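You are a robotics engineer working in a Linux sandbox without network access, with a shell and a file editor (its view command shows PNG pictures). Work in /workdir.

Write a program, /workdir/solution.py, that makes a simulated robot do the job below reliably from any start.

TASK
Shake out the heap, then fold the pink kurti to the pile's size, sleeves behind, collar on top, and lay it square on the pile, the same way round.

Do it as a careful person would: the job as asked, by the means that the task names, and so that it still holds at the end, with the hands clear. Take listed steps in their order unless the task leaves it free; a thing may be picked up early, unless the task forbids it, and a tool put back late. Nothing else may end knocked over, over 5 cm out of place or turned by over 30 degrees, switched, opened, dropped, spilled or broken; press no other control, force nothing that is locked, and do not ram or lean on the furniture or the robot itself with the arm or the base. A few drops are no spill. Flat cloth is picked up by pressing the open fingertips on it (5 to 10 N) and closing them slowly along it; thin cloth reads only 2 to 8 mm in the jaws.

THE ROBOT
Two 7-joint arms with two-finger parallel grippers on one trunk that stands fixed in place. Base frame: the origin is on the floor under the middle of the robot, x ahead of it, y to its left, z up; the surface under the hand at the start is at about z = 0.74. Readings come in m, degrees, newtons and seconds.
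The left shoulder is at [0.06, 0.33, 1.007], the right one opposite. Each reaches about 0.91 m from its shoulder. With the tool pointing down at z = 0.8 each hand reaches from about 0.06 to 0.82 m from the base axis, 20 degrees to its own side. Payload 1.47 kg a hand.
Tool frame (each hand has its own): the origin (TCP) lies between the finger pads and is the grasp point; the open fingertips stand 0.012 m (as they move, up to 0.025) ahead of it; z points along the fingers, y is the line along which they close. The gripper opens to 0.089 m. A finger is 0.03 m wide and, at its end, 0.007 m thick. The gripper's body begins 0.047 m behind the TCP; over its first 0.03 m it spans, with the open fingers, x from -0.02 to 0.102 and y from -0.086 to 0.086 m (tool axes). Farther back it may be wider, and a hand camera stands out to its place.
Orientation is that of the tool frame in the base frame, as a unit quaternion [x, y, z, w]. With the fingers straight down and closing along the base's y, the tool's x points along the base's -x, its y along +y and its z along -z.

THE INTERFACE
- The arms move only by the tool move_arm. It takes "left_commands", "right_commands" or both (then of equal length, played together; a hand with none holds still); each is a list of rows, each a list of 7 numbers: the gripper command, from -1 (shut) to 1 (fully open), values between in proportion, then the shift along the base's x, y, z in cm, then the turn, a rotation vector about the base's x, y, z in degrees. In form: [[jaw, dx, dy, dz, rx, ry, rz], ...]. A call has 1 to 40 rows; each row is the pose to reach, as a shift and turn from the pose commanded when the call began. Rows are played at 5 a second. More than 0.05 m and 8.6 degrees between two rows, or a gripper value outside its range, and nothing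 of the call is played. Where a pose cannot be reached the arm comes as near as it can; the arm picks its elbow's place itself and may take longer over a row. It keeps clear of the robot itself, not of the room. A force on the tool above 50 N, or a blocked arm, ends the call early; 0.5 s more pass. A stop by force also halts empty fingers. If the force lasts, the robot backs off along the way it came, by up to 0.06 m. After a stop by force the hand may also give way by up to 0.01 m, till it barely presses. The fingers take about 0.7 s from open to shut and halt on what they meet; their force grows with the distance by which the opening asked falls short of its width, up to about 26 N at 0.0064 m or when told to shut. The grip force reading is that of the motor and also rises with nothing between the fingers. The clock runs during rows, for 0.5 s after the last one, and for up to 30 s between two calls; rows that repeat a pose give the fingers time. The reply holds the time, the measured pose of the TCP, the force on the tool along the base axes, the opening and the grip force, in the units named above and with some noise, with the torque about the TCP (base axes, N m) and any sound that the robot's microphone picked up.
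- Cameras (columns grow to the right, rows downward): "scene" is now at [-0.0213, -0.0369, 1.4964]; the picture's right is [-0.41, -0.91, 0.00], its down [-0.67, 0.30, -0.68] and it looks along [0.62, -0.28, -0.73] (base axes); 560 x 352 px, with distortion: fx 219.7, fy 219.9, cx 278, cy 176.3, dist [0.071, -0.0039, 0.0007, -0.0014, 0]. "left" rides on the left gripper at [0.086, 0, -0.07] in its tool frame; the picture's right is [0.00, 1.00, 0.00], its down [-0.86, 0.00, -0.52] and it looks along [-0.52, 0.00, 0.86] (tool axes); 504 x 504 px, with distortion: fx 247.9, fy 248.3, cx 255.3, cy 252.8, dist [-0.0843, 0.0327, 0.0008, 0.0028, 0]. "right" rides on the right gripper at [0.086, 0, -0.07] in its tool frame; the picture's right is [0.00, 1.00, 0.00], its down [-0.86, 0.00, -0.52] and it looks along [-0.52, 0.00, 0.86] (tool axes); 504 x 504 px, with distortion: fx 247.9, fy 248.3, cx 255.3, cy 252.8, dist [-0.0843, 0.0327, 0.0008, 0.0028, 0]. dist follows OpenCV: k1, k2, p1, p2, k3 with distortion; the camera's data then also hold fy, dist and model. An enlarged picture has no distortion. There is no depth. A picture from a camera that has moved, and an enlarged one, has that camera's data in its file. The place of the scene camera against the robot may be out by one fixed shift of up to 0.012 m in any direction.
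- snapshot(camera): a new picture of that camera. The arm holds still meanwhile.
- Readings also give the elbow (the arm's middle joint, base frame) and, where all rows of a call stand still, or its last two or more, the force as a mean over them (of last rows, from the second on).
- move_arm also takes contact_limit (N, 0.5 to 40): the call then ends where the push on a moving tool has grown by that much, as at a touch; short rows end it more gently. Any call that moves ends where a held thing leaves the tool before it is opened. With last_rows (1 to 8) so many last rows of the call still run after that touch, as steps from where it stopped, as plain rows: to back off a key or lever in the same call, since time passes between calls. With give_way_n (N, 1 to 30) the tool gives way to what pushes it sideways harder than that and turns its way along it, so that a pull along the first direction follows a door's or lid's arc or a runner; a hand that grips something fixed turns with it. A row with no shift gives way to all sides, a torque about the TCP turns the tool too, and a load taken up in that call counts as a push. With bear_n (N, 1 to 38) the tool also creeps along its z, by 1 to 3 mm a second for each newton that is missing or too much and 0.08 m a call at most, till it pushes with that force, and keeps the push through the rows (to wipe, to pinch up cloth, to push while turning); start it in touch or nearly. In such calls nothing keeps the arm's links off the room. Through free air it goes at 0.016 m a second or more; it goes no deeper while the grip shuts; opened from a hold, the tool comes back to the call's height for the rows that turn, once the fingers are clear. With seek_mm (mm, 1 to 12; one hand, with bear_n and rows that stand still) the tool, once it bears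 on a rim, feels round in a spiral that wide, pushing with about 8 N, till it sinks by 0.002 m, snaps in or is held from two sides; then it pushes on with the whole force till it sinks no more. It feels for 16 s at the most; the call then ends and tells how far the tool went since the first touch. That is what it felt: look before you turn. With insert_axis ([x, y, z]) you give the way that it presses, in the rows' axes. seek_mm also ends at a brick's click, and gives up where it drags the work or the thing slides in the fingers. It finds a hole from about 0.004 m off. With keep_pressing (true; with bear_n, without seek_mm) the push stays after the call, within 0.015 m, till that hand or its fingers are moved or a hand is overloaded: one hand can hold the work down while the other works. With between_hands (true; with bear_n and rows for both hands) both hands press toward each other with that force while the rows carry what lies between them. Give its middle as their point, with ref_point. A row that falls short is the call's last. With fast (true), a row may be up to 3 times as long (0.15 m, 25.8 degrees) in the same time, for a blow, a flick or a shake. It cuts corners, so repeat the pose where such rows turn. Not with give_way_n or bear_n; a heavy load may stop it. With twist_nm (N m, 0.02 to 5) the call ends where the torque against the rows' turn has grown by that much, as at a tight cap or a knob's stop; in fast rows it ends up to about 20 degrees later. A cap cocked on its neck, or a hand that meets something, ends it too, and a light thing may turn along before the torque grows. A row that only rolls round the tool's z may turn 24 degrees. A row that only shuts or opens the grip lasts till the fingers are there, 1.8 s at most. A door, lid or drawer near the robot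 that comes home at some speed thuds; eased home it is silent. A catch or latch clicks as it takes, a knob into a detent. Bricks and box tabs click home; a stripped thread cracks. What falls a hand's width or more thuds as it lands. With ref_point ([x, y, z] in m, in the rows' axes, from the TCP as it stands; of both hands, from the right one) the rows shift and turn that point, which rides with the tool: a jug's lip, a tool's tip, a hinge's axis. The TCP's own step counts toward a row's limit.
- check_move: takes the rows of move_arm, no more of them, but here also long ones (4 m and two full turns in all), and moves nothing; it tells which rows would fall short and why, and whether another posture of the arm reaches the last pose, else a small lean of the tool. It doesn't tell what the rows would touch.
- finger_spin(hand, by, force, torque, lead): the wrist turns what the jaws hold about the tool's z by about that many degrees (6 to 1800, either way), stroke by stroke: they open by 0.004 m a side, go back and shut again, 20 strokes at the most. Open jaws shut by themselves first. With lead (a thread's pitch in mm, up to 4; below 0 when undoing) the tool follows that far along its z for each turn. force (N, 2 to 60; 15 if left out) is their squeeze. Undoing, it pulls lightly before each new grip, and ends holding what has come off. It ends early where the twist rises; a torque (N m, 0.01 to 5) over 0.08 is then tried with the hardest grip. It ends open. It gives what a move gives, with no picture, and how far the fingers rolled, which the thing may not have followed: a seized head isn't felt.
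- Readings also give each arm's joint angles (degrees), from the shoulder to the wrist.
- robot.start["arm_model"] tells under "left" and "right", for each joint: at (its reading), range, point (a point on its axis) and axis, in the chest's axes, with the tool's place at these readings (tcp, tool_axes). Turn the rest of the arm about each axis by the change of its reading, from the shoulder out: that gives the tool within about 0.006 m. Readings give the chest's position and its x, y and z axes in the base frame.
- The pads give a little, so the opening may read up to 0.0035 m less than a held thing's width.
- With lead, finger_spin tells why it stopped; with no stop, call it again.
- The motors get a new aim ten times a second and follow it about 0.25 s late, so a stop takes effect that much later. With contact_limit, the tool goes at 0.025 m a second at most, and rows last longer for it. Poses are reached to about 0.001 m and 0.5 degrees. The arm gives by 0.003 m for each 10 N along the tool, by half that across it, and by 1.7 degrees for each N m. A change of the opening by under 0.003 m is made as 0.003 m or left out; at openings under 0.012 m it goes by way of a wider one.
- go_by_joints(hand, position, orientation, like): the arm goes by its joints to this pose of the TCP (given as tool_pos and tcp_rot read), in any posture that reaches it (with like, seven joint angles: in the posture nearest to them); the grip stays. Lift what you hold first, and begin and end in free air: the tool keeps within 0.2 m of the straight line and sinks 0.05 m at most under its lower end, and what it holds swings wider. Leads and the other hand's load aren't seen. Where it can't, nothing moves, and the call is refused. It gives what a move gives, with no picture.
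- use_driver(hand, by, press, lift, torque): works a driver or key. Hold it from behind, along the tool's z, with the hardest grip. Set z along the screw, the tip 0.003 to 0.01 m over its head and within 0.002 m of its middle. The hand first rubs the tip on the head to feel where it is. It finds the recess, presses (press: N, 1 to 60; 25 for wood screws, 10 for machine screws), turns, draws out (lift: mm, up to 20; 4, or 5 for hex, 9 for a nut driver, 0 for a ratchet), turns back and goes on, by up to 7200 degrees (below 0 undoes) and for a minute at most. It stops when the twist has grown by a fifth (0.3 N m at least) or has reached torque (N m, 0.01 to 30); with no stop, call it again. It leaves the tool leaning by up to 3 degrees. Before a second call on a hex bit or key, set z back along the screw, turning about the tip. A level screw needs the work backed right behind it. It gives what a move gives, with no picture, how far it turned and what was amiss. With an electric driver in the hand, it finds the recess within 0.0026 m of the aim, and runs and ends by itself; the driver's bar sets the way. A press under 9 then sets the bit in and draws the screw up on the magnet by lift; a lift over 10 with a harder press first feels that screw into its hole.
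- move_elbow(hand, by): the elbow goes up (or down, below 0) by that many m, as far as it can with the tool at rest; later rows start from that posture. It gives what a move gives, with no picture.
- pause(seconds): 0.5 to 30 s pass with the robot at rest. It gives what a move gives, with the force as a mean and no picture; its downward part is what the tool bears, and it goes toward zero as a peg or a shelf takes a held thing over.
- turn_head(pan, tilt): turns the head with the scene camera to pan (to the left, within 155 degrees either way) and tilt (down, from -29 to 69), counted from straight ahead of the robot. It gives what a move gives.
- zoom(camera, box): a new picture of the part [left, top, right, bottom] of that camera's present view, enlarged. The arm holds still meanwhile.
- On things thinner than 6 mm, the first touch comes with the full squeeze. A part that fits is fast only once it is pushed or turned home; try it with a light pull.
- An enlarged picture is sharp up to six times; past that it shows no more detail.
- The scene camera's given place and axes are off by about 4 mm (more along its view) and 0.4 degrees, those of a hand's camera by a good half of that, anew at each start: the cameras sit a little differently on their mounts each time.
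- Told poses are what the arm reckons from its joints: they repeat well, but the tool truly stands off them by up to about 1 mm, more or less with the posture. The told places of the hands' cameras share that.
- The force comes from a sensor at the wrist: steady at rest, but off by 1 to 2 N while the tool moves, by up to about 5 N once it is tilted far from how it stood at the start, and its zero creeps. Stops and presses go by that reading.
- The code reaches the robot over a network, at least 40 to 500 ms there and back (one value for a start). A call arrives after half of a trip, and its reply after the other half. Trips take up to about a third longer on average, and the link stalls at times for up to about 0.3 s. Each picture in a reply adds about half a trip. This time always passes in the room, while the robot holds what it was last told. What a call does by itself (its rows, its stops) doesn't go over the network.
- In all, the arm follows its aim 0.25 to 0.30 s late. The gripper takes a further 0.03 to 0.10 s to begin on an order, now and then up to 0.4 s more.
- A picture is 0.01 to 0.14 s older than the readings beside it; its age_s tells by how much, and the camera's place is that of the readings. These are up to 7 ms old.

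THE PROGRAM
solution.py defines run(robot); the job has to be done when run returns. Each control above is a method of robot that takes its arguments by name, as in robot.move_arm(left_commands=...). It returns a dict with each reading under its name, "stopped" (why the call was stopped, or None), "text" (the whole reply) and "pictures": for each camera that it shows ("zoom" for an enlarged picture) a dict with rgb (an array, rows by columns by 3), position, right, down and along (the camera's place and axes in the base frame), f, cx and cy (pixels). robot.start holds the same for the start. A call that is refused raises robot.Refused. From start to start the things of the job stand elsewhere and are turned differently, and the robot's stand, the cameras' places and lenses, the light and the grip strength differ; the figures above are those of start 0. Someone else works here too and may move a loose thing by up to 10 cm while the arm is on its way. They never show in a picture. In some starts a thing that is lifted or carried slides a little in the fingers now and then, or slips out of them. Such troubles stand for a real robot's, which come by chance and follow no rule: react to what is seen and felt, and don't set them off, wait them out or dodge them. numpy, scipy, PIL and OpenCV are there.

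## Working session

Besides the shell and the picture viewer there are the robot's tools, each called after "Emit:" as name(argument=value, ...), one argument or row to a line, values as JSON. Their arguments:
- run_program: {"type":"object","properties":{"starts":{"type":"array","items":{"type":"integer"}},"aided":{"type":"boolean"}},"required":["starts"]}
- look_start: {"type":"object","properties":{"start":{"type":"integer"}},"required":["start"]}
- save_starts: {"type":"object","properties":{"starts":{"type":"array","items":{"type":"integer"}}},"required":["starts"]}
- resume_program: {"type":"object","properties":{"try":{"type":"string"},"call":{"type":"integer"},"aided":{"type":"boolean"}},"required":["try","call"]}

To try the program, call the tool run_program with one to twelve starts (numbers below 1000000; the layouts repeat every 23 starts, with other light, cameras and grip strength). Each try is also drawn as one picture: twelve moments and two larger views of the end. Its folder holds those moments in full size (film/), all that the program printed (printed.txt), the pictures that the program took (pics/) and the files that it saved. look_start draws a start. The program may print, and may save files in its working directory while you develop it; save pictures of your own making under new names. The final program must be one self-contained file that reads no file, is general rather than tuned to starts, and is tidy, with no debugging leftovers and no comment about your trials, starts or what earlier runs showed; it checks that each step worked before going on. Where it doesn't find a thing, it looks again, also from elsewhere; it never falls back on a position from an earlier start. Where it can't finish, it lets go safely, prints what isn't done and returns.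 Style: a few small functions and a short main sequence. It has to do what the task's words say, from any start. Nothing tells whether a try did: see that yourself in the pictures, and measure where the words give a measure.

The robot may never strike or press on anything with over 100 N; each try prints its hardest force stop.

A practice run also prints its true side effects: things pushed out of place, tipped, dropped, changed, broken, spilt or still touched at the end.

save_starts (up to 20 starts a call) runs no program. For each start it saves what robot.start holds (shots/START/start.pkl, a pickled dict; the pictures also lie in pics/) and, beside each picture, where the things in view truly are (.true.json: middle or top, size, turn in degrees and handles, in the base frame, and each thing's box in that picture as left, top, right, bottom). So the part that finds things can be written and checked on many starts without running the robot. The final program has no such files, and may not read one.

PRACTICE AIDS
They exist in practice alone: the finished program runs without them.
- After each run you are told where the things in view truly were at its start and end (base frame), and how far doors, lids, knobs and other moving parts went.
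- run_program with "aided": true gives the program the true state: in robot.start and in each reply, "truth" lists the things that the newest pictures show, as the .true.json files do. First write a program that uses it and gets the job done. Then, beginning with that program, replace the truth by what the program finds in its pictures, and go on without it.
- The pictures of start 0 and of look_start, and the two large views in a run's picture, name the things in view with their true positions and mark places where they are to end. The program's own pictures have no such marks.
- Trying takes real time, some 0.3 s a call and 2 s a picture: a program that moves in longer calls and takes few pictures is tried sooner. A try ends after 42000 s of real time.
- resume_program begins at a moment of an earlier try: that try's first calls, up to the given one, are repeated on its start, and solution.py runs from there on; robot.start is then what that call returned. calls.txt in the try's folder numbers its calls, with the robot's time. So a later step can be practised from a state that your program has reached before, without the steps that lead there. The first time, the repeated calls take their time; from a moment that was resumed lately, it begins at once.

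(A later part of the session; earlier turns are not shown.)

View /workdir/viz/a.png

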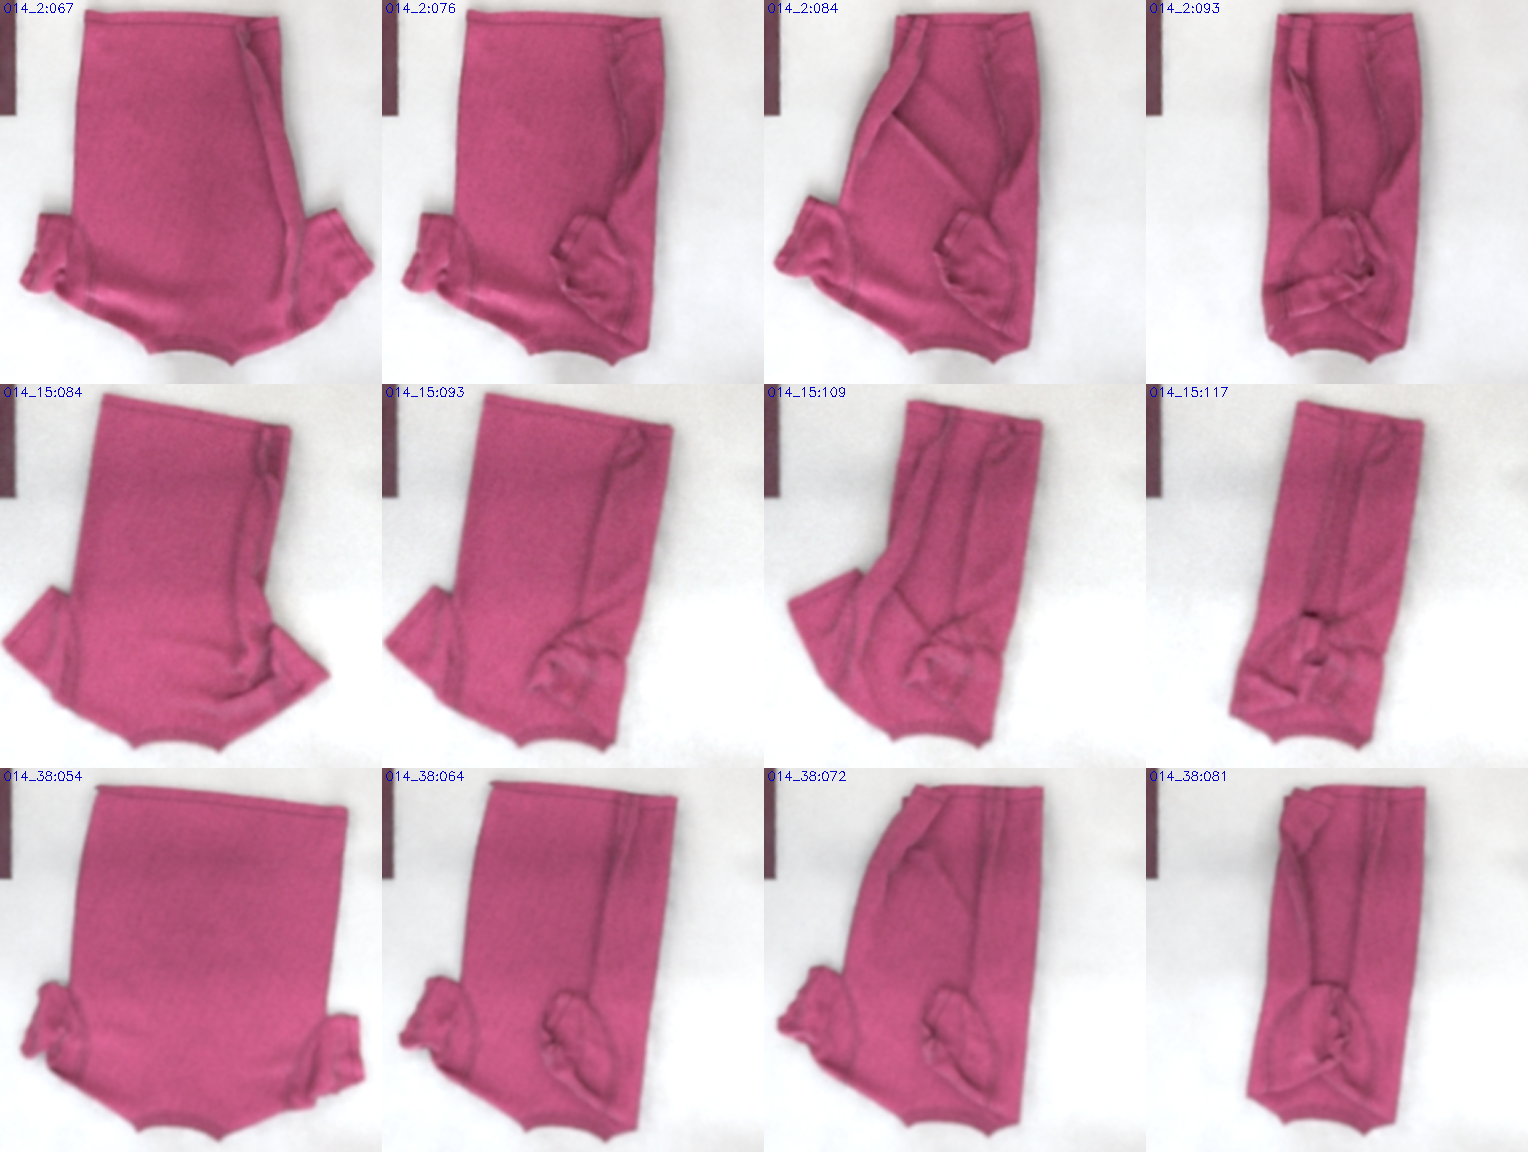

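```bash
cd /workdir/dev/src; wc -l *; cat a_head.py b_see.py
```

```text
   49 a_head.py
  155 b_see.py
  113 c_move.py
  269 d_act.py
   27 dev.py
   24 e10.py
   14 e11.py
   35 e12.py
   16 e13.py
   35 e14.py
   26 e9.py
  763 total
"""Shake out the pink kurti, fold it to the size of the pile and lay it on the pile."""
from types import SimpleNamespace

import cv2
import numpy as np
from scipy import ndimage
from scipy.spatial import cKDTree
from scipy.spatial.transform import Rotation

HANDS = ("left", "right")
SIDE = {"left": 1, "right": -1}
SHOULDER = {"left": np.array([0.06, 0.33, 1.007]), "right": np.array([0.06, -0.33, 1.007])}
TABLE = 0.74

# Top views cover the table with square cells: rows run along x, columns along y.
CELL = 0.002
CORNER = np.array([0.14, -0.52])
CELLS = CORNER + CELL * np.stack(np.mgrid[:430, :690], -1)

# Half of the kurti's pattern, as (down from the neck, out from the middle), and its edges' names.
HALF = np.array([(0.012, 0), (0.009, 0.03), (0, 0.053), (0.038, 0.133), (0.104, 0.249),
                 (0.19, 0.2), (0.179, 0.159), (0.424, 0.158), (0.424, 0)])
EDGES = ("neck", "neck", "shoulder", "sleeve", "sleeve", "sleeve", "side", "hem")
LENGTH = HALF[-1, 0]


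class Mishap(Exception):
    """A step did not work."""


def heading(vector):
    return np.degrees(np.arctan2(vector[1], vector[0]))


def towards(angle):
    return np.array([np.cos(np.radians(angle)), np.sin(np.radians(angle))])


def turned(angle):
    """Rows: the direction of the angle, and the direction to the left of it."""
    return np.array([towards(angle), towards(angle + 90)])


def wrap(angle, period=360):
    return (angle + period / 2) % period - period / 2


def norm(vector):
    return np.linalg.norm(vector, axis=-1)


# ---------------------------------------------------------------- seeing

def top_view(picture, height):
    """A hand camera's picture on a level plane: which cells are seen, pink, yellow or green."""
    axes = np.array([picture[k] for k in ("right", "down", "along")])
    rays = (np.dstack([CELLS, np.full(CELLS.shape[:2], height)]) - picture["position"]) @ axes.T
    x, y = np.clip(np.moveaxis(rays[..., :2] / np.maximum(rays[..., 2:], 1e-3), -1, 0), -2, 2)
    k1, k2, p1, p2, k3 = picture["dist"]
    r2 = x * x + y * y
    bulge = 1 + k1 * r2 + k2 * r2 ** 2 + k3 * r2 ** 3
    col = picture["cx"] + picture["f"] * (x * bulge + 2 * p1 * x * y + p2 * (r2 + 2 * x * x))
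    row = picture["cy"] + picture["fy"] * (y * bulge + 2 * p2 * x * y + p1 * (r2 + 2 * y * y))
    image = np.asarray(picture["rgb"], np.float32)
    above_fingers = 0.57 * image.shape[0]
    seen = (r2 < 3) & (col > 1) & (col < image.shape[1] - 2) & (row > 1) & (row < above_fingers)
    rgb = cv2.remap(image, col.astype(np.float32), row.astype(np.float32), cv2.INTER_LINEAR)
    rgb = cv2.GaussianBlur(rgb, (0, 0), 0.6) + 4
    darkest = rgb[seen].min(1)
    rgb /= np.median(rgb[seen][darkest > 0.7 * np.percentile(darkest, 90)], axis=0)
    red, blue = np.log(rgb[..., 0] / rgb[..., 1]), np.log(rgb[..., 2] / rgb[..., 1])
    pink = seen & (red > 0.72) & (blue > 0.1)
    pink = seen & (red > 0.42) & (blue > 0) & grow(ndimage.binary_opening(pink), 0.004)
    return SimpleNamespace(seen=seen, pink=pink, light=rgb.mean(2), rgb=rgb,
                           yellow=seen & (red > -0.05) & (blue < -0.45),
                           green=seen & (red < -0.3) & (blue < -0.15),
                           warm=seen & (red > 0.1) & (blue < -0.1) & (rgb[..., 0] > 0.45))


def grow(mask, by):
    return cv2.distanceTransform((~mask).astype(np.uint8), cv2.DIST_L2, 5) <= by / CELL


def biggest(mask):
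    labels, count = ndimage.label(mask)
    return labels == 1 + np.argmax(np.bincount(labels.ravel())[1:]) if count else mask


def area(mask):
    return mask.sum() * CELL ** 2


def sample(image, points):
    cells = (np.asarray(points) - CORNER) / CELL
    return ndimage.map_coordinates(image.astype(np.float32), np.moveaxis(cells, -1, 0), order=1)


def find_cloth(view):
    """The kurti in a top view: its cells, its outline with outward normals, its embroidery."""
    pile = biggest(view.yellow)
    pile = grow(pile, 0.008) if area(pile) > 0.003 else np.zeros_like(pile)
    stitches = view.warm & ~pile & grow(view.pink, 0.008)
    mask = biggest(view.pink | stitches)
    if area(mask & view.pink) < 0.002:
        return None
    mask = ndimage.binary_fill_holes(mask)
    soft = cv2.GaussianBlur(mask.astype(np.float32), (0, 0), 2)
    contours = cv2.findContours(mask.astype(np.uint8), cv2.RETR_EXTERNAL, cv2.CHAIN_APPROX_NONE)[0]
    outline = CORNER + CELL * max(contours, key=len)[::2, 0, ::-1]
    normals = -np.stack([sample(slope, outline) for slope in np.gradient(soft)], -1)
    normals /= norm(normals)[:, None] + 1e-9
    in_view = sample(view.seen, outline + 0.006 * normals) > 0.9
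    return SimpleNamespace(mask=mask, cells=CELLS[mask], middle=CELLS[mask].mean(0),
                           outline=outline[in_view], normals=normals[in_view], whole=in_view.all(),
                           stitches=CELLS[stitches & ~view.pink & (soft > 0.9)], view=view)


def corners(cloth, radius=0.026):
    """Where the outline comes to a point: the tip, the way into the cloth, and how blunt it is."""
    tree = cKDTree(cloth.cells)
    near = tree.query_ball_point(cloth.outline, radius)
    blunt = np.array([len(cells) for cells in near]) * CELL ** 2 / (np.pi * radius ** 2)
    found = []
    for i in np.argsort(blunt):
        tip = cloth.outline[i]
        if (blunt[i] < 0.42 or not found) and all(norm(tip - c.tip) > 0.04 for c in found):
            inward = cloth.cells[near[i]].mean(0) - tip
            found.append(SimpleNamespace(tip=tip, inward=inward / norm(inward), blunt=blunt[i]))
    return found


def draw_pattern():
    """Points along the pattern's edges, with their outward normals and their edges' names."""
    points, normals, names = [], [], []
    for a, b, name in zip(HALF, HALF[1:], EDGES):
        count = int(norm(b - a) / 0.005)
        for side in (1, -1):
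            points += [(a + (b - a) * (k + 0.5) / count) * (1, side) for k in range(count)]
            normals += [towards(heading(b - a) + 90) * (1, side)] * count
            names += [name] * count
    shape = np.vstack([HALF, HALF[-2:0:-1] * (1, -1)]).astype(np.float32)
    grid = np.mgrid[0:LENGTH:0.008, -0.248:0.25:0.008].reshape(2, -1).T
    inside = grid[[cv2.pointPolygonTest(shape, tuple(p), True) > 0.006 for p in grid]]
    return SimpleNamespace(points=np.array(points), normals=np.array(normals),
                           names=np.array(names), inside=inside)


PATTERN = draw_pattern()


def rough_fits(cloth, weights, keep=16):
    """Places (neck, angle) of the pattern for which much of the outline votes."""
    found = []
    for angle in range(0, 360, 8):
        axes = turned(angle)
        i, j = np.nonzero((PATTERN.normals @ axes @ cloth.normals.T > 0.94) & (weights > 0)[:, None])
        necks = cloth.outline[j] - PATTERN.points[i] @ axes - cloth.middle
        votes = np.histogram2d(*necks.T, bins=120, range=[(-0.48, 0.48)] * 2, weights=weights[i])[0]
        votes = ndimage.gaussian_filter(votes, 0.9)
        peaks = np.argwhere((votes == ndimage.maximum_filter(votes, 7)) & (votes > 0.6 * votes.max()))
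        found += [(votes[tuple(p)], cloth.middle - 0.476 + 0.008 * p, angle) for p in peaks]
    kept = []
    for _, neck, angle in sorted(found, key=lambda f: -f[0]):
        if len(kept) < keep and all(norm(neck - n) > 0.06 or abs(wrap(angle - a)) > 20 for n, a in kept):
            kept.append((neck, angle))
    return kept


def refine_fit(cloth, weights, neck, angle):
    """Slide the pattern on to the outline. Tells also how well each of its points lies there."""
    tree = cKDTree(np.hstack([cloth.outline, 0.018 * cloth.normals]))
    for reach in (0.02, 0.016, 0.013, 0.011, 0.01, 0.01, 0.01, 0.01):
        arms, normals = PATTERN.points @ turned(angle), PATTERN.normals @ turned(angle)
        apart, nearest = tree.query(np.hstack([neck + arms, 0.018 * normals]))
        met = np.exp(-0.5 * (apart / reach) ** 2)
        rows = np.c_[normals, arms[:, 0] * normals[:, 1] - arms[:, 1] * normals[:, 0]]
        gaps = ((cloth.outline[nearest] - neck - arms) * normals).sum(1)
        weighted = rows.T * met * weights
        step = np.linalg.solve(weighted @ rows + np.diag([0.5, 0.5, 0.01]), weighted @ gaps)
        neck, angle = neck + step[:2], angle + np.degrees(step[2])
    return SimpleNamespace(neck=neck, angle=wrap(angle), met=met,
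                           place=lambda points: neck + np.asarray(points) @ turned(angle),
                           own=lambda points: (points - neck) @ turned(angle).T)


def fit_pattern(cloth, end):
    """The best place of the pattern's collar end or hem end on a cloth that may be partly folded."""
    down = PATTERN.points[:, 0]
    if end == "collar":
        weights = np.select([down < 0.04, down < 0.192, down < 0.3], [2.0, 1.0, 0.5], 0.15)
        inside = PATTERN.inside[(PATTERN.inside[:, 0] < 0.2) & (abs(PATTERN.inside[:, 1]) < 0.13)]
    else:
        weights = np.select([down > 0.42, down > 0.28, down > 0.192], [1.0, 1.0, 0.5], 0.0)
        inside = PATTERN.inside[PATTERN.inside[:, 0] > 0.28]
    fits = [refine_fit(cloth, weights, *rough) for rough in rough_fits(cloth, weights)]
    for fit in fits:
        stitches = fit.own(cloth.stitches)
        on_chest = (abs(stitches[:, 0] - 0.155) < 0.1) & (abs(stitches[:, 1]) < 0.075)
        fit.face_up = on_chest.sum() > 30
        fit.filled = sample(cloth.mask, fit.place(inside)).mean()
        fit.score = fit.met @ weights / weights.sum() - (1 - fit.filled)
        if end == "collar":
            fit.score += 0.3 * (on_chest.sum() - (~on_chest).sum()) / max(len(stitches), 400)
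    return max(fits, key=lambda fit: fit.score)
```

```bash
cd /workdir/dev/src; cat c_move.py dev.py d_act.py
```

```text
# ---------------------------------------------------------------- moving
# A pose is an array: the fingertips' middle (3), the heading of the hand's camera side (1),
# the fingers' lean toward x and y in degrees (2), and the gap between the fingers (1).

def pose(spot, z, camera=0.0, lean=(0.0, 0.0), gap=0.0):
    return np.array([*spot, z, camera, *lean, gap], float)


def tool_turn(p):
    return (Rotation.from_rotvec([p[5], -p[4], 0], degrees=True)
            * Rotation.from_euler("xz", [180, p[3]], degrees=True))


def tips_ahead(gap):
    """How far the fingertips stand ahead of the tool's centre point; they swing on an arc."""
    return np.sqrt(0.055 ** 2 - (gap / 2 - 0.009) ** 2) - 0.03


def tool_centre(p):
    return p[:3] - tool_turn(p).apply([0, 0, tips_ahead(p[6])])


def overreach(hand, p):
    """1 where the wrist would be too far out or at the shelf, -1 where too near, else 0."""
    fingers = tool_turn(p).apply([0, 0, 1.0])
    wrist = p[:3] - 0.27 * fingers
    out = wrist - SHOULDER[hand]
    span = np.hypot(out @ fingers, norm(np.cross(out, fingers)) - 0.076)
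    at_shelf = wrist[0] > np.interp(wrist[2], [1.14, 1.26], [0.8, 0.55])
    return 1 if span > 0.615 or at_shelf else -1 if span < 0.16 else 0


def within_reach(hand, p):
    """The same pose, leant away from or toward the shoulder as far as the arm needs."""
    p = p.copy()
    for _ in range(40):
        wrong = overreach(hand, p)
        if not wrong:
            break
        p[4:6] += 2 * wrong * towards(heading(p[:3] - SHOULDER[hand]))
    return p


class Arms:
    """Moves both arms through poses and keeps the latest readings."""

    def __init__(self, robot):
        self.robot = robot
        self.poses = {hand: pose((0, 0), 0, -180, gap=0.089) for hand in HANDS}
        self.take(robot.start)

    def take(self, reply):
        """Go on from where a reply finds the hands."""
        self.reading = reply
        for hand, old in self.poses.items():
            turn = Rotation.from_quat(reply[hand + "_tcp_rot"])
            fingers = turn.apply([0, 0, 1.0])
            lean = np.degrees(np.arccos(np.clip(-fingers[2], -1, 1))) * towards(heading(fingers))
            upright = Rotation.from_rotvec([-lean[1], lean[0], 0], degrees=True) * turn
            camera = old[3] + wrap(heading(upright.apply([1.0, 0, 0])) - old[3])
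            tips = np.array(reply[hand + "_tool_pos"]) + fingers * tips_ahead(old[6])
            self.poses[hand] = pose(tips[:2], tips[2], camera, lean, old[6])

    def here(self, hand, by=(0, 0, 0), gap=None):
        p = self.poses[hand].copy()
        p[:3] += by
        p[6] = p[6] if gap is None else gap
        return p

    def rows_to(self, start, goals, step, turn, rows):
        """Poses for each hand, in step with each other, from the start to the goals."""
        shares = np.linspace(0, 1, 17)
        ways = {h: np.array([p] + [within_reach(h, p + s * (goals.get(h, p) - p)) for s in shares[1:]])
                for h, p in start.items()}
        efforts = [np.maximum(norm(d[:, :3]) / step, (norm(d[:, 3:6]) + 0.1 * norm(d[:, 4:6])) / turn)
                   for d in (np.diff(way, axis=0) for way in ways.values())]
        effort = np.r_[0, np.cumsum(np.max(efforts, axis=0) + 1e-3)]
        marks = np.linspace(0, effort[-1], max(rows, int(effort[-1]) + 1) + 1)[1:]
        return {h: list(np.array([np.interp(marks, effort, part) for part in way.T]).T)
                for h, way in ways.items()}

    def go(self, *legs, step=0.04, rows=1, **options):
        """Move through legs, each a dict of poses by hand, at most `step` metres to a row."""
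        fast = step > 0.045
        paths = {hand: [self.poses[hand]] for hand in HANDS if any(hand in leg for leg in legs)}
        for leg in legs:
            ends = {hand: path[-1] for hand, path in paths.items()}
            for hand, more in self.rows_to(ends, leg, step, 22 if fast else 7.5, rows).items():
                paths[hand] += more
        for first in range(1, max(map(len, paths.values())), 40):
            self.play({h: path[first:first + 40] for h, path in paths.items()}, fast=fast, **options)

    def play(self, paths, **options):
        for hand, path in paths.items():
            now = self.poses[hand]
            options[hand + "_commands"] = [
                [2 * p[6] / 0.089 - 1, *100 * (tool_centre(p) - tool_centre(now)),
                 *(tool_turn(p) * tool_turn(now).inv()).as_rotvec(degrees=True)] for p in path]
        self.reading = self.robot.move_arm(**options)
        self.poses.update({hand: path[-1] for hand, path in paths.items()})
        note(self, options)  #DEV
        astray = any(norm(tool_centre(self.poses[h]) - self.reading[h + "_tool_pos"]) > 0.025 for h in paths)
        if self.reading["stopped"] or astray or "bear_n" in options:
            self.take(self.reading)
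        if self.reading["stopped"] or (astray and "bear_n" not in options):
            raise Mishap(self.reading["stopped"] or "an arm fell short")

    def look(self, hand, height=TABLE + 0.004):
        reply = self.robot.snapshot(camera=hand)
        tshow(reply)  #DEV
        return top_view(reply["pictures"][hand], height)


import os, time, sys, traceback
LOG=open('log.txt','w',buffering=1); T0=time.time(); TRUTH={}; X={}
np.set_printoptions(precision=3,suppress=True,linewidth=200,legacy='1.25')
def say(*a): print(*a,file=LOG)
def note(A,options={}):
    r=A.reading; f=sys._getframe(); names=[]
    while f and f.f_code.co_name!='run':
        if f.f_code.co_name not in('note','play','go'): names.append(f.f_code.co_name)
        f=f.f_back
    n=max([len(v) for k,v in options.items() if k.endswith('commands')]+[0])
    say(f"[{'<'.join(names)}] t={r['t']} real={time.time()-T0:.0f} rows={n} {'bear' if 'bear_n' in options else ''} stop={r['stopped']}")
    for h in HANDS:
        if h+'_commands' in options or not options:
            say('   ',h[0],A.poses[h],'err',(1000*(r[h+'_tool_pos']-tool_centre(A.poses[h]))).round().astype(int),'F',r[h+'_contact_force'],'w',r[h+'_opening'],r[h+'_grip_force'],'q',[round(a) for a in r[h+'_joint angles']],'el',np.round(r[h+'_elbow'],2))
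    for l in r['text'].split('\n'):
        if not l.startswith(('t:','left_','right_','chest','head','left joints','right joints')): say('   !!',l)
def tshow(r):
    for t in r.get('truth',[]):
        TRUTH[t['name']]=t
        if t['name']=='pink kurti': say('   truth',{a:t.get(a) for a in ('own_corners','neck','lies_open','top_z','centre')})
def variant(tag):
    os.makedirs('/tmp/var',exist_ok=True)
    for i in range(1000):
        try: os.mkdir(f'/tmp/var/{tag}_{i}'); say('variant',i,os.getcwd()); return i
        except FileExistsError: pass


# ---------------------------------------------------------------- handling cloth

WORK = np.array([0.46, 0.32])  # the middle of the free part of the table
REST = {"left": pose((0.3, 0.66), 0.98, 20, gap=0.089), "right": pose((0.45, -0.02), 1.0, 0, gap=0.089)}
ELBOW_IN = [35, 35, -45, 112, 0, 45, -90]  # a posture that keeps the right forearm off the wall
ELBOW_UP = [0, -3, 40, 115, 2, 68, 37]
OTHER = {"left": "right", "right": "left"}
FAST = 0.12
GAP = 0.05


def viewpoint(spot, z=1.22):
    return pose(np.asarray(spot) - (0.07, 0), z, 0, (12, 0), 0.089)


def go_by_joints(arms, p, like):
    arms.take(arms.robot.go_by_joints(hand="right", position=list(tool_centre(p)),
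                                      orientation=list(tool_turn(p).as_quat()), like=like))
    note(arms)  #DEV


def survey(arms, spot=WORK):
    """Find the kurti on the free part of the table, else on the right part."""
    arms.go({"left": viewpoint(spot), "right": REST["right"]}, step=FAST)
    if arms.reading["right_joint angles"][2] < 15:
        go_by_joints(arms, REST["right"], ELBOW_UP)
    cloth = find_cloth(arms.look("left"))
    if cloth and not cloth.whole and cloth.middle[1] > 0.05:
        arms.go({"left": viewpoint(np.clip(cloth.middle, (0.36, 0.2), (0.56, 0.45)))}, step=FAST)
        cloth = find_cloth(arms.look("left"))
    return cloth


def grip_pose(hand, spot, closing, z=TABLE + 0.003, gap=GAP):
    """A pose with both fingertips level, closing as nearly along `closing` as the arm's reach allows."""
    outward = heading(spot - SHOULDER[hand][:2])
    options = []
    for off in range(-90, 91, 10):
        camera = outward + wrap(closing + 90 + off - outward, 180)
        for lean in range(-20, 50, 4):
            p = pose(spot, z, camera, lean * towards(camera), gap)
            if not overreach(hand, p) and not overreach(hand, p + [0, 0, 0.06, 0, 0, 0, 0]):
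                options.append((abs(off) + 2 * abs(lean), p))
    if not options:
        raise Mishap("the cloth is out of reach")
    return min(options, key=lambda option: option[0])[1]


def raised(poses, by):
    return {hand: p + [0, 0, by, 0, 0, 0, 0] for hand, p in poses.items()}


def pinch(arms, grips, hover=True):
    """Press the open fingertips on the cloth and close them along it."""
    if hover:
        arms.go(raised(grips, 0.07), step=FAST)
    arms.go(raised(grips, 0.004))
    still = {hand: arms.here(hand) for hand in grips}
    arms.go(still, {hand: arms.here(hand, gap=0) for hand in grips}, rows=3, bear_n=7)
    say("PINCH", {h: (grips[h][6], round(arms.poses[h][2], 4), arms.reading[h + "_opening"], arms.reading[h + "_grip_force"], arms.reading[h + "_contact_force"][2]) for h in grips})  #DEV
    check_hold(arms, grips)


def check_hold(arms, hands):
    say("HOLD", {h: (arms.reading[h + "_opening"], arms.reading[h + "_grip_force"]) for h in hands})  #DEV
    if any(arms.reading[hand + "_opening"] < 0.0008 for hand in hands):
        raise Mishap("the cloth is not in the fingers")


def let_go(arms, hands, gap=GAP):
    opened = {hand: arms.here(hand, gap=gap) for hand in hands}
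    arms.go(opened, opened, raised(opened, 0.08))


def shake(arms, hands):
    still = {hand: arms.here(hand) for hand in hands}
    up = {hand: arms.here(hand, (-0.02, 0, 0.09)) for hand in hands}
    arms.go(*[up, still] * 3, step=0.14)
    check_hold(arms, hands)


def hang_and_trail(arms, hand):
    """Shake the cloth hanging from one hand, then trail it across the table."""
    far, near = ((0.4, 0.44), (0.42, 0.05)) if hand == "right" else ((0.42, 0.17), (0.36, 0.6))
    start = arms.here(hand)
    high = np.clip(start[:2], (0.35, -0.25), (0.5, 0.5))
    camera = 50 if hand == "right" else 0
    arms.go({hand: pose((start[:2] + high) / 2, 0.98, start[3], start[4:6])},
            {hand: pose(high, 1.27, camera)},
            {hand: pose(far, 1.23, camera), OTHER[hand]: REST[OTHER[hand]]}, step=0.1)
    shake(arms, [hand])
    arms.go({hand: pose(far, 1.19, camera)}, {hand: pose(np.add(near, 0.25 * np.subtract(far, near)), 0.86, camera / 2)},
            {hand: pose(near, 0.82, camera / 2)}, step=0.06)
    check_hold(arms, [hand])


def both(arms, middle, z, line, width):
    """Poses of two hands that hold an edge level; `line` is its heading from right to left."""
    turn = wrap(line - heading(arms.poses["left"][:2] - arms.poses["right"][:2]))
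    return {hand: pose(middle + SIDE[hand] * width / 2 * towards(line), z, arms.poses[hand][3] + turn)
            for hand in HANDS}


def lay_out(arms, width, drop, end, trail, shaken=True):
    """Lift the edge that both hands hold, shake, and lay it at `end` with the cloth toward `trail`."""
    line = 90 + wrap(trail, 180)
    at = lambda back, height: both(arms, end + back * towards(trail), TABLE + height, line, width)
    arms.go(raised({hand: arms.here(hand) for hand in HANDS}, 0.08),
            both(arms, np.array([0.42, end[1]]), TABLE + drop + 0.05, line, width), step=0.09)
    if shaken:
        shake(arms, HANDS)
    above = at(drop + 0.03, drop + 0.05)
    arms.go(*[above] * 5, at(drop + 0.03, drop - 0.01), at(0.06, 0.03), at(0, 0.012), step=0.06)
    check_hold(arms, HANDS)
    let_go(arms, HANDS)


def spread_from_corner(arms, hand):
    """With one corner in the hand: find the corner farthest from it, and lay out the cloth by both."""
    hang_and_trail(arms, hand)
    free = OTHER[hand]
    arms.go({free: viewpoint(WORK + (-0.04, 0.1 if free == "left" else -0.2), 1.15)}, step=FAST)
    cloth = find_cloth(arms.look(free))
    held = arms.here(hand)[:2]
    corner = max(corners(cloth), key=lambda c: norm(c.tip - held))
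    spot = corner.tip + 0.022 * corner.inward
    width = np.hypot(norm(spot - held), 0.07) - 0.015
    say("TIP", spot, "width", width)  #DEV
    pinch(arms, {free: grip_pose(free, spot, heading(corner.inward) + 90)})
    lay_out(arms, width, 0.27, np.array([0.56, 0.33]), 180)


def take_heap(arms):
    arms.go({"left": REST["left"], "right": pose((0.4, -0.24), 1.05, 0, (40, 0), 0.089)}, step=FAST)
    heap = find_cloth(arms.look("right"))
    corner = max((c for c in corners(heap) if c.tip[0] < heap.middle[0]),
                 key=lambda c: norm(c.tip - heap.middle) - 0.2 * c.blunt)
    say("HEAP", corner.tip - TRUTH["pink kurti"]["own_corners"][2][:2])  #DEV
    corner = min(corners(heap), key=lambda c: norm(c.tip - TRUTH["pink kurti"]["own_corners"][2][:2]))  #DEV
    grip = pose(corner.tip + 0.033 * corner.inward, TABLE + 0.004, 90, (0, -15), GAP)
    over = grip + [0, 0, 0.12, 0, 0, 0, 0]
    arms.go({"right": pose((0.45, -0.2), 0.98, 90, gap=GAP)}, step=FAST)
    go_by_joints(arms, over, ELBOW_IN)
    arms.look("right")
    pinch(arms, {"right": grip}, hover=False)


def first_cloth(cloth, start, end):
    """The first point on the cloth on the way from start to end."""
    way = np.linspace(start, end, 120)
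    on = sample(cloth.mask, way) > 0.5
    if not on.any():
        raise Mishap("no cloth where it was expected")
    return way[np.argmax(on)]


def pinch_pair(arms, spots, closing):
    spots = sorted(spots, key=lambda spot: -spot[1])
    pinch(arms, {hand: grip_pose(hand, spot, closing) for hand, spot in zip(HANDS, spots)})


def lay_by_shoulders(arms, cloth, fit):
    out = X["u"]
    spots = [first_cloth(cloth, *fit.place([(-0.04, side * out), (0.14, side * out)]))
             + 0.014 * towards(fit.angle) for side in (1, -1)]
    pinch_pair(arms, spots, fit.angle + 90)
    down = np.mean(fit.own(np.array(spots))[:, 0])
    lay_out(arms, 2 * out, LENGTH - down, np.array([0.235 + down, 0.335]), -6)


def lay_by_hem(arms, cloth, fit):
    spots = [first_cloth(cloth, *fit.place([(0.47, side * 0.135), (0.3, side * 0.135)]))
             - 0.014 * towards(fit.angle) for side in (1, -1)]
    pinch_pair(arms, spots, fit.angle + 90)
    lay_out(arms, 0.265, 0.4, np.array([0.65, 0.31]), 174)


def fold_over(arms, grips, ends, height=0.014):
    """Pinch the cloth and carry it over in an arc."""
    pinch(arms, grips)
    way = [{hand: pose(p[:2] + share * (ends[hand] - p[:2]), TABLE + height + rise * norm(ends[hand] - p[:2]), p[3])
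            for hand, p in grips.items()} for share, rise in ((0.15, 0.25), (0.5, 0.42), (0.85, 0.25), (1, 0))]
    arms.go(*way, step=0.03)
    check_hold(arms, grips)
    let_go(arms, grips, 0.03)


def side_spot(cloth, fit, side, part):
    cells = fit.own(cloth.cells)
    if part == "hem":
        return cells[np.argmax(cells @ (1, side))] - (0.018, side * 0.016)
    band = cells[(cells[:, 0] < 0.24) if part == "sleeve" else abs(cells[:, 0] - 0.25) < 0.015]
    return band[side * band[:, 1] > np.max(side * band[:, 1]) - 0.03].mean(0)


def fold_sides(arms, cloth, fit, half):
    flat = cloth
    for side in (-1, 1):
        order = {"A": ["hem", "sleeve"], "B": ["sleeve", "hem"], "C": ["mid", "hem", "sleeve"], "D": ["hem", "sleeve"]}[X["order"]]
        goal = {part: fit.place(side_spot(flat, fit, side, part) * (1, -1) + (0, 2 * side * half)) for part in order}
        grip = lambda hand, part: grip_pose(hand, fit.place(side_spot(cloth, fit, side, part)), fit.angle + X["fclose"], gap=0.04)
        if X["order"] == "D" and side == -1:
            fold_over(arms, {"left": grip("left", "sleeve"), "right": grip("right", "hem")}, {"left": goal["sleeve"], "right": goal["hem"]})
            cloth = survey(arms)
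            continue
        for part in order:
            fold_over(arms, {"left": grip("left", part)}, {"left": goal[part]})
            cloth = survey(arms)
    return cloth


def across(middle, line, z, hands, gap=0.0, lean=0):
    """Poses for two hands side by side, or for the left hand alone."""
    camera, width, apart = {90: (90, 0.13, 2), 0: (0, 0.14, 9), 45: (45, 0.135, 6)}[X["cams"]]
    if hands == 1:
        return {"left": pose(middle, z, line - 90 - camera, lean * towards(line - 90), gap)}
    return {hand: pose(middle + SIDE[hand] * width / 2 * towards(line), z, line - 90 + camera * SIDE[hand],
                       lean * towards(line - 90) - SIDE[hand] * apart * towards(line), gap) for hand in HANDS}


def come_together(arms, grips):
    arms.go({hand: p + [0, 0.07 * SIDE[hand], 0.16, 0, 0, 0, 0] for hand, p in grips.items()}, step=FAST)


def part_hands(arms, hands):
    arms.go({hand: arms.here(hand, {'left': (0.04, 0.12, 0.08), 'right': (0.08, 0, 0.08)}[hand]) for hand in hands}, step=FAST)


def pile_truth():
    t = TRUTH["folded yellow kurti"]
    return SimpleNamespace(middle=np.array(t["centre"][:2]), angle=t["yaw"] + 90, top=0.782, length=0.229, width=0.189)


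def strip(cloth, fit, name):  #DEV
    cells = fit.own(cloth.cells)  #DEV
    say(name, np.percentile(cells[:, 0], [0, 100]), [(1000 * np.percentile(cells[abs(cells[:, 0] - d) < 0.01, 1], [0, 100])).round().astype(int).tolist() for d in (0.05, 0.12, 0.2, 0.28, 0.34, 0.39) if (abs(cells[:, 0] - d) < 0.01).any()])  #DEV


def finish(arms, cloth, fit, pile):
    strip(cloth, fit, "STRIP")  #DEV
    cells = fit.own(cloth.cells)
    top, bottom = np.percentile(cells[:, 0], [0.3, 98])
    line = fit.angle + 90
    grips = across(fit.place([bottom - 0.014, 0]), line, TABLE + 0.005, X["hem_hands"], 0.04)
    come_together(arms, grips)
    span = 2 * (bottom - 0.014 - top - 0.225)
    fold_over(arms, grips, {hand: p[:2] - span * towards(fit.angle) for hand, p in grips.items()}, 0.022)
    part_hands(arms, grips)
    cloth = survey(arms)
    strip(cloth, fit, "PACK")  #DEV
    cells = fit.own(cloth.cells)
    ends = np.percentile(cells[:, 0], [0.3, 98])
    middle = np.percentile(cells[cells[:, 0] > ends[1] - 0.06, 1], [3, 97]).mean()
    hands, half = X["carry_hands"], pile.length / 2
    on_pile = lambda along, up, lean=0: across(pile.middle + along * towards(pile.angle), pile.angle + 90, pile.top + up, hands, 0, lean)
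    on_table = lambda down, up, gap=0: across(fit.place([down, middle]), line, TABLE + up, hands, gap)
    grips = on_table(ends[1] - 0.014, 0.009, GAP)
    come_together(arms, grips)
    pinch(arms, grips)
    arms.go(on_table(ends[1] - 0.03, 0.08), on_table(ends[0] + 0.03, 0.24), on_table(ends[0] + 0.05, 0.31), on_pile(half + 0.02, 0.26), step=0.045)
    arms.robot.snapshot(camera="scene")  #DEV
    arms.go(*[on_pile(half + 0.02, 0.26)] * 3, on_pile(half + 0.02, 0.2), on_pile(-half + 0.06, 0.045, X["lean"]), on_pile(-half + 0.014, 0.014, X["lean"]), step=0.03)
    check_hold(arms, grips)
    let_go(arms, grips, GAP)
    part_hands(arms, grips)
    arms.go({"left": viewpoint(pile.middle + (0, 0.06), 1.05), "right": pose((0.6, -0.24), 1.0, 0, gap=0.089)}, step=FAST)
    arms.look("left")
```

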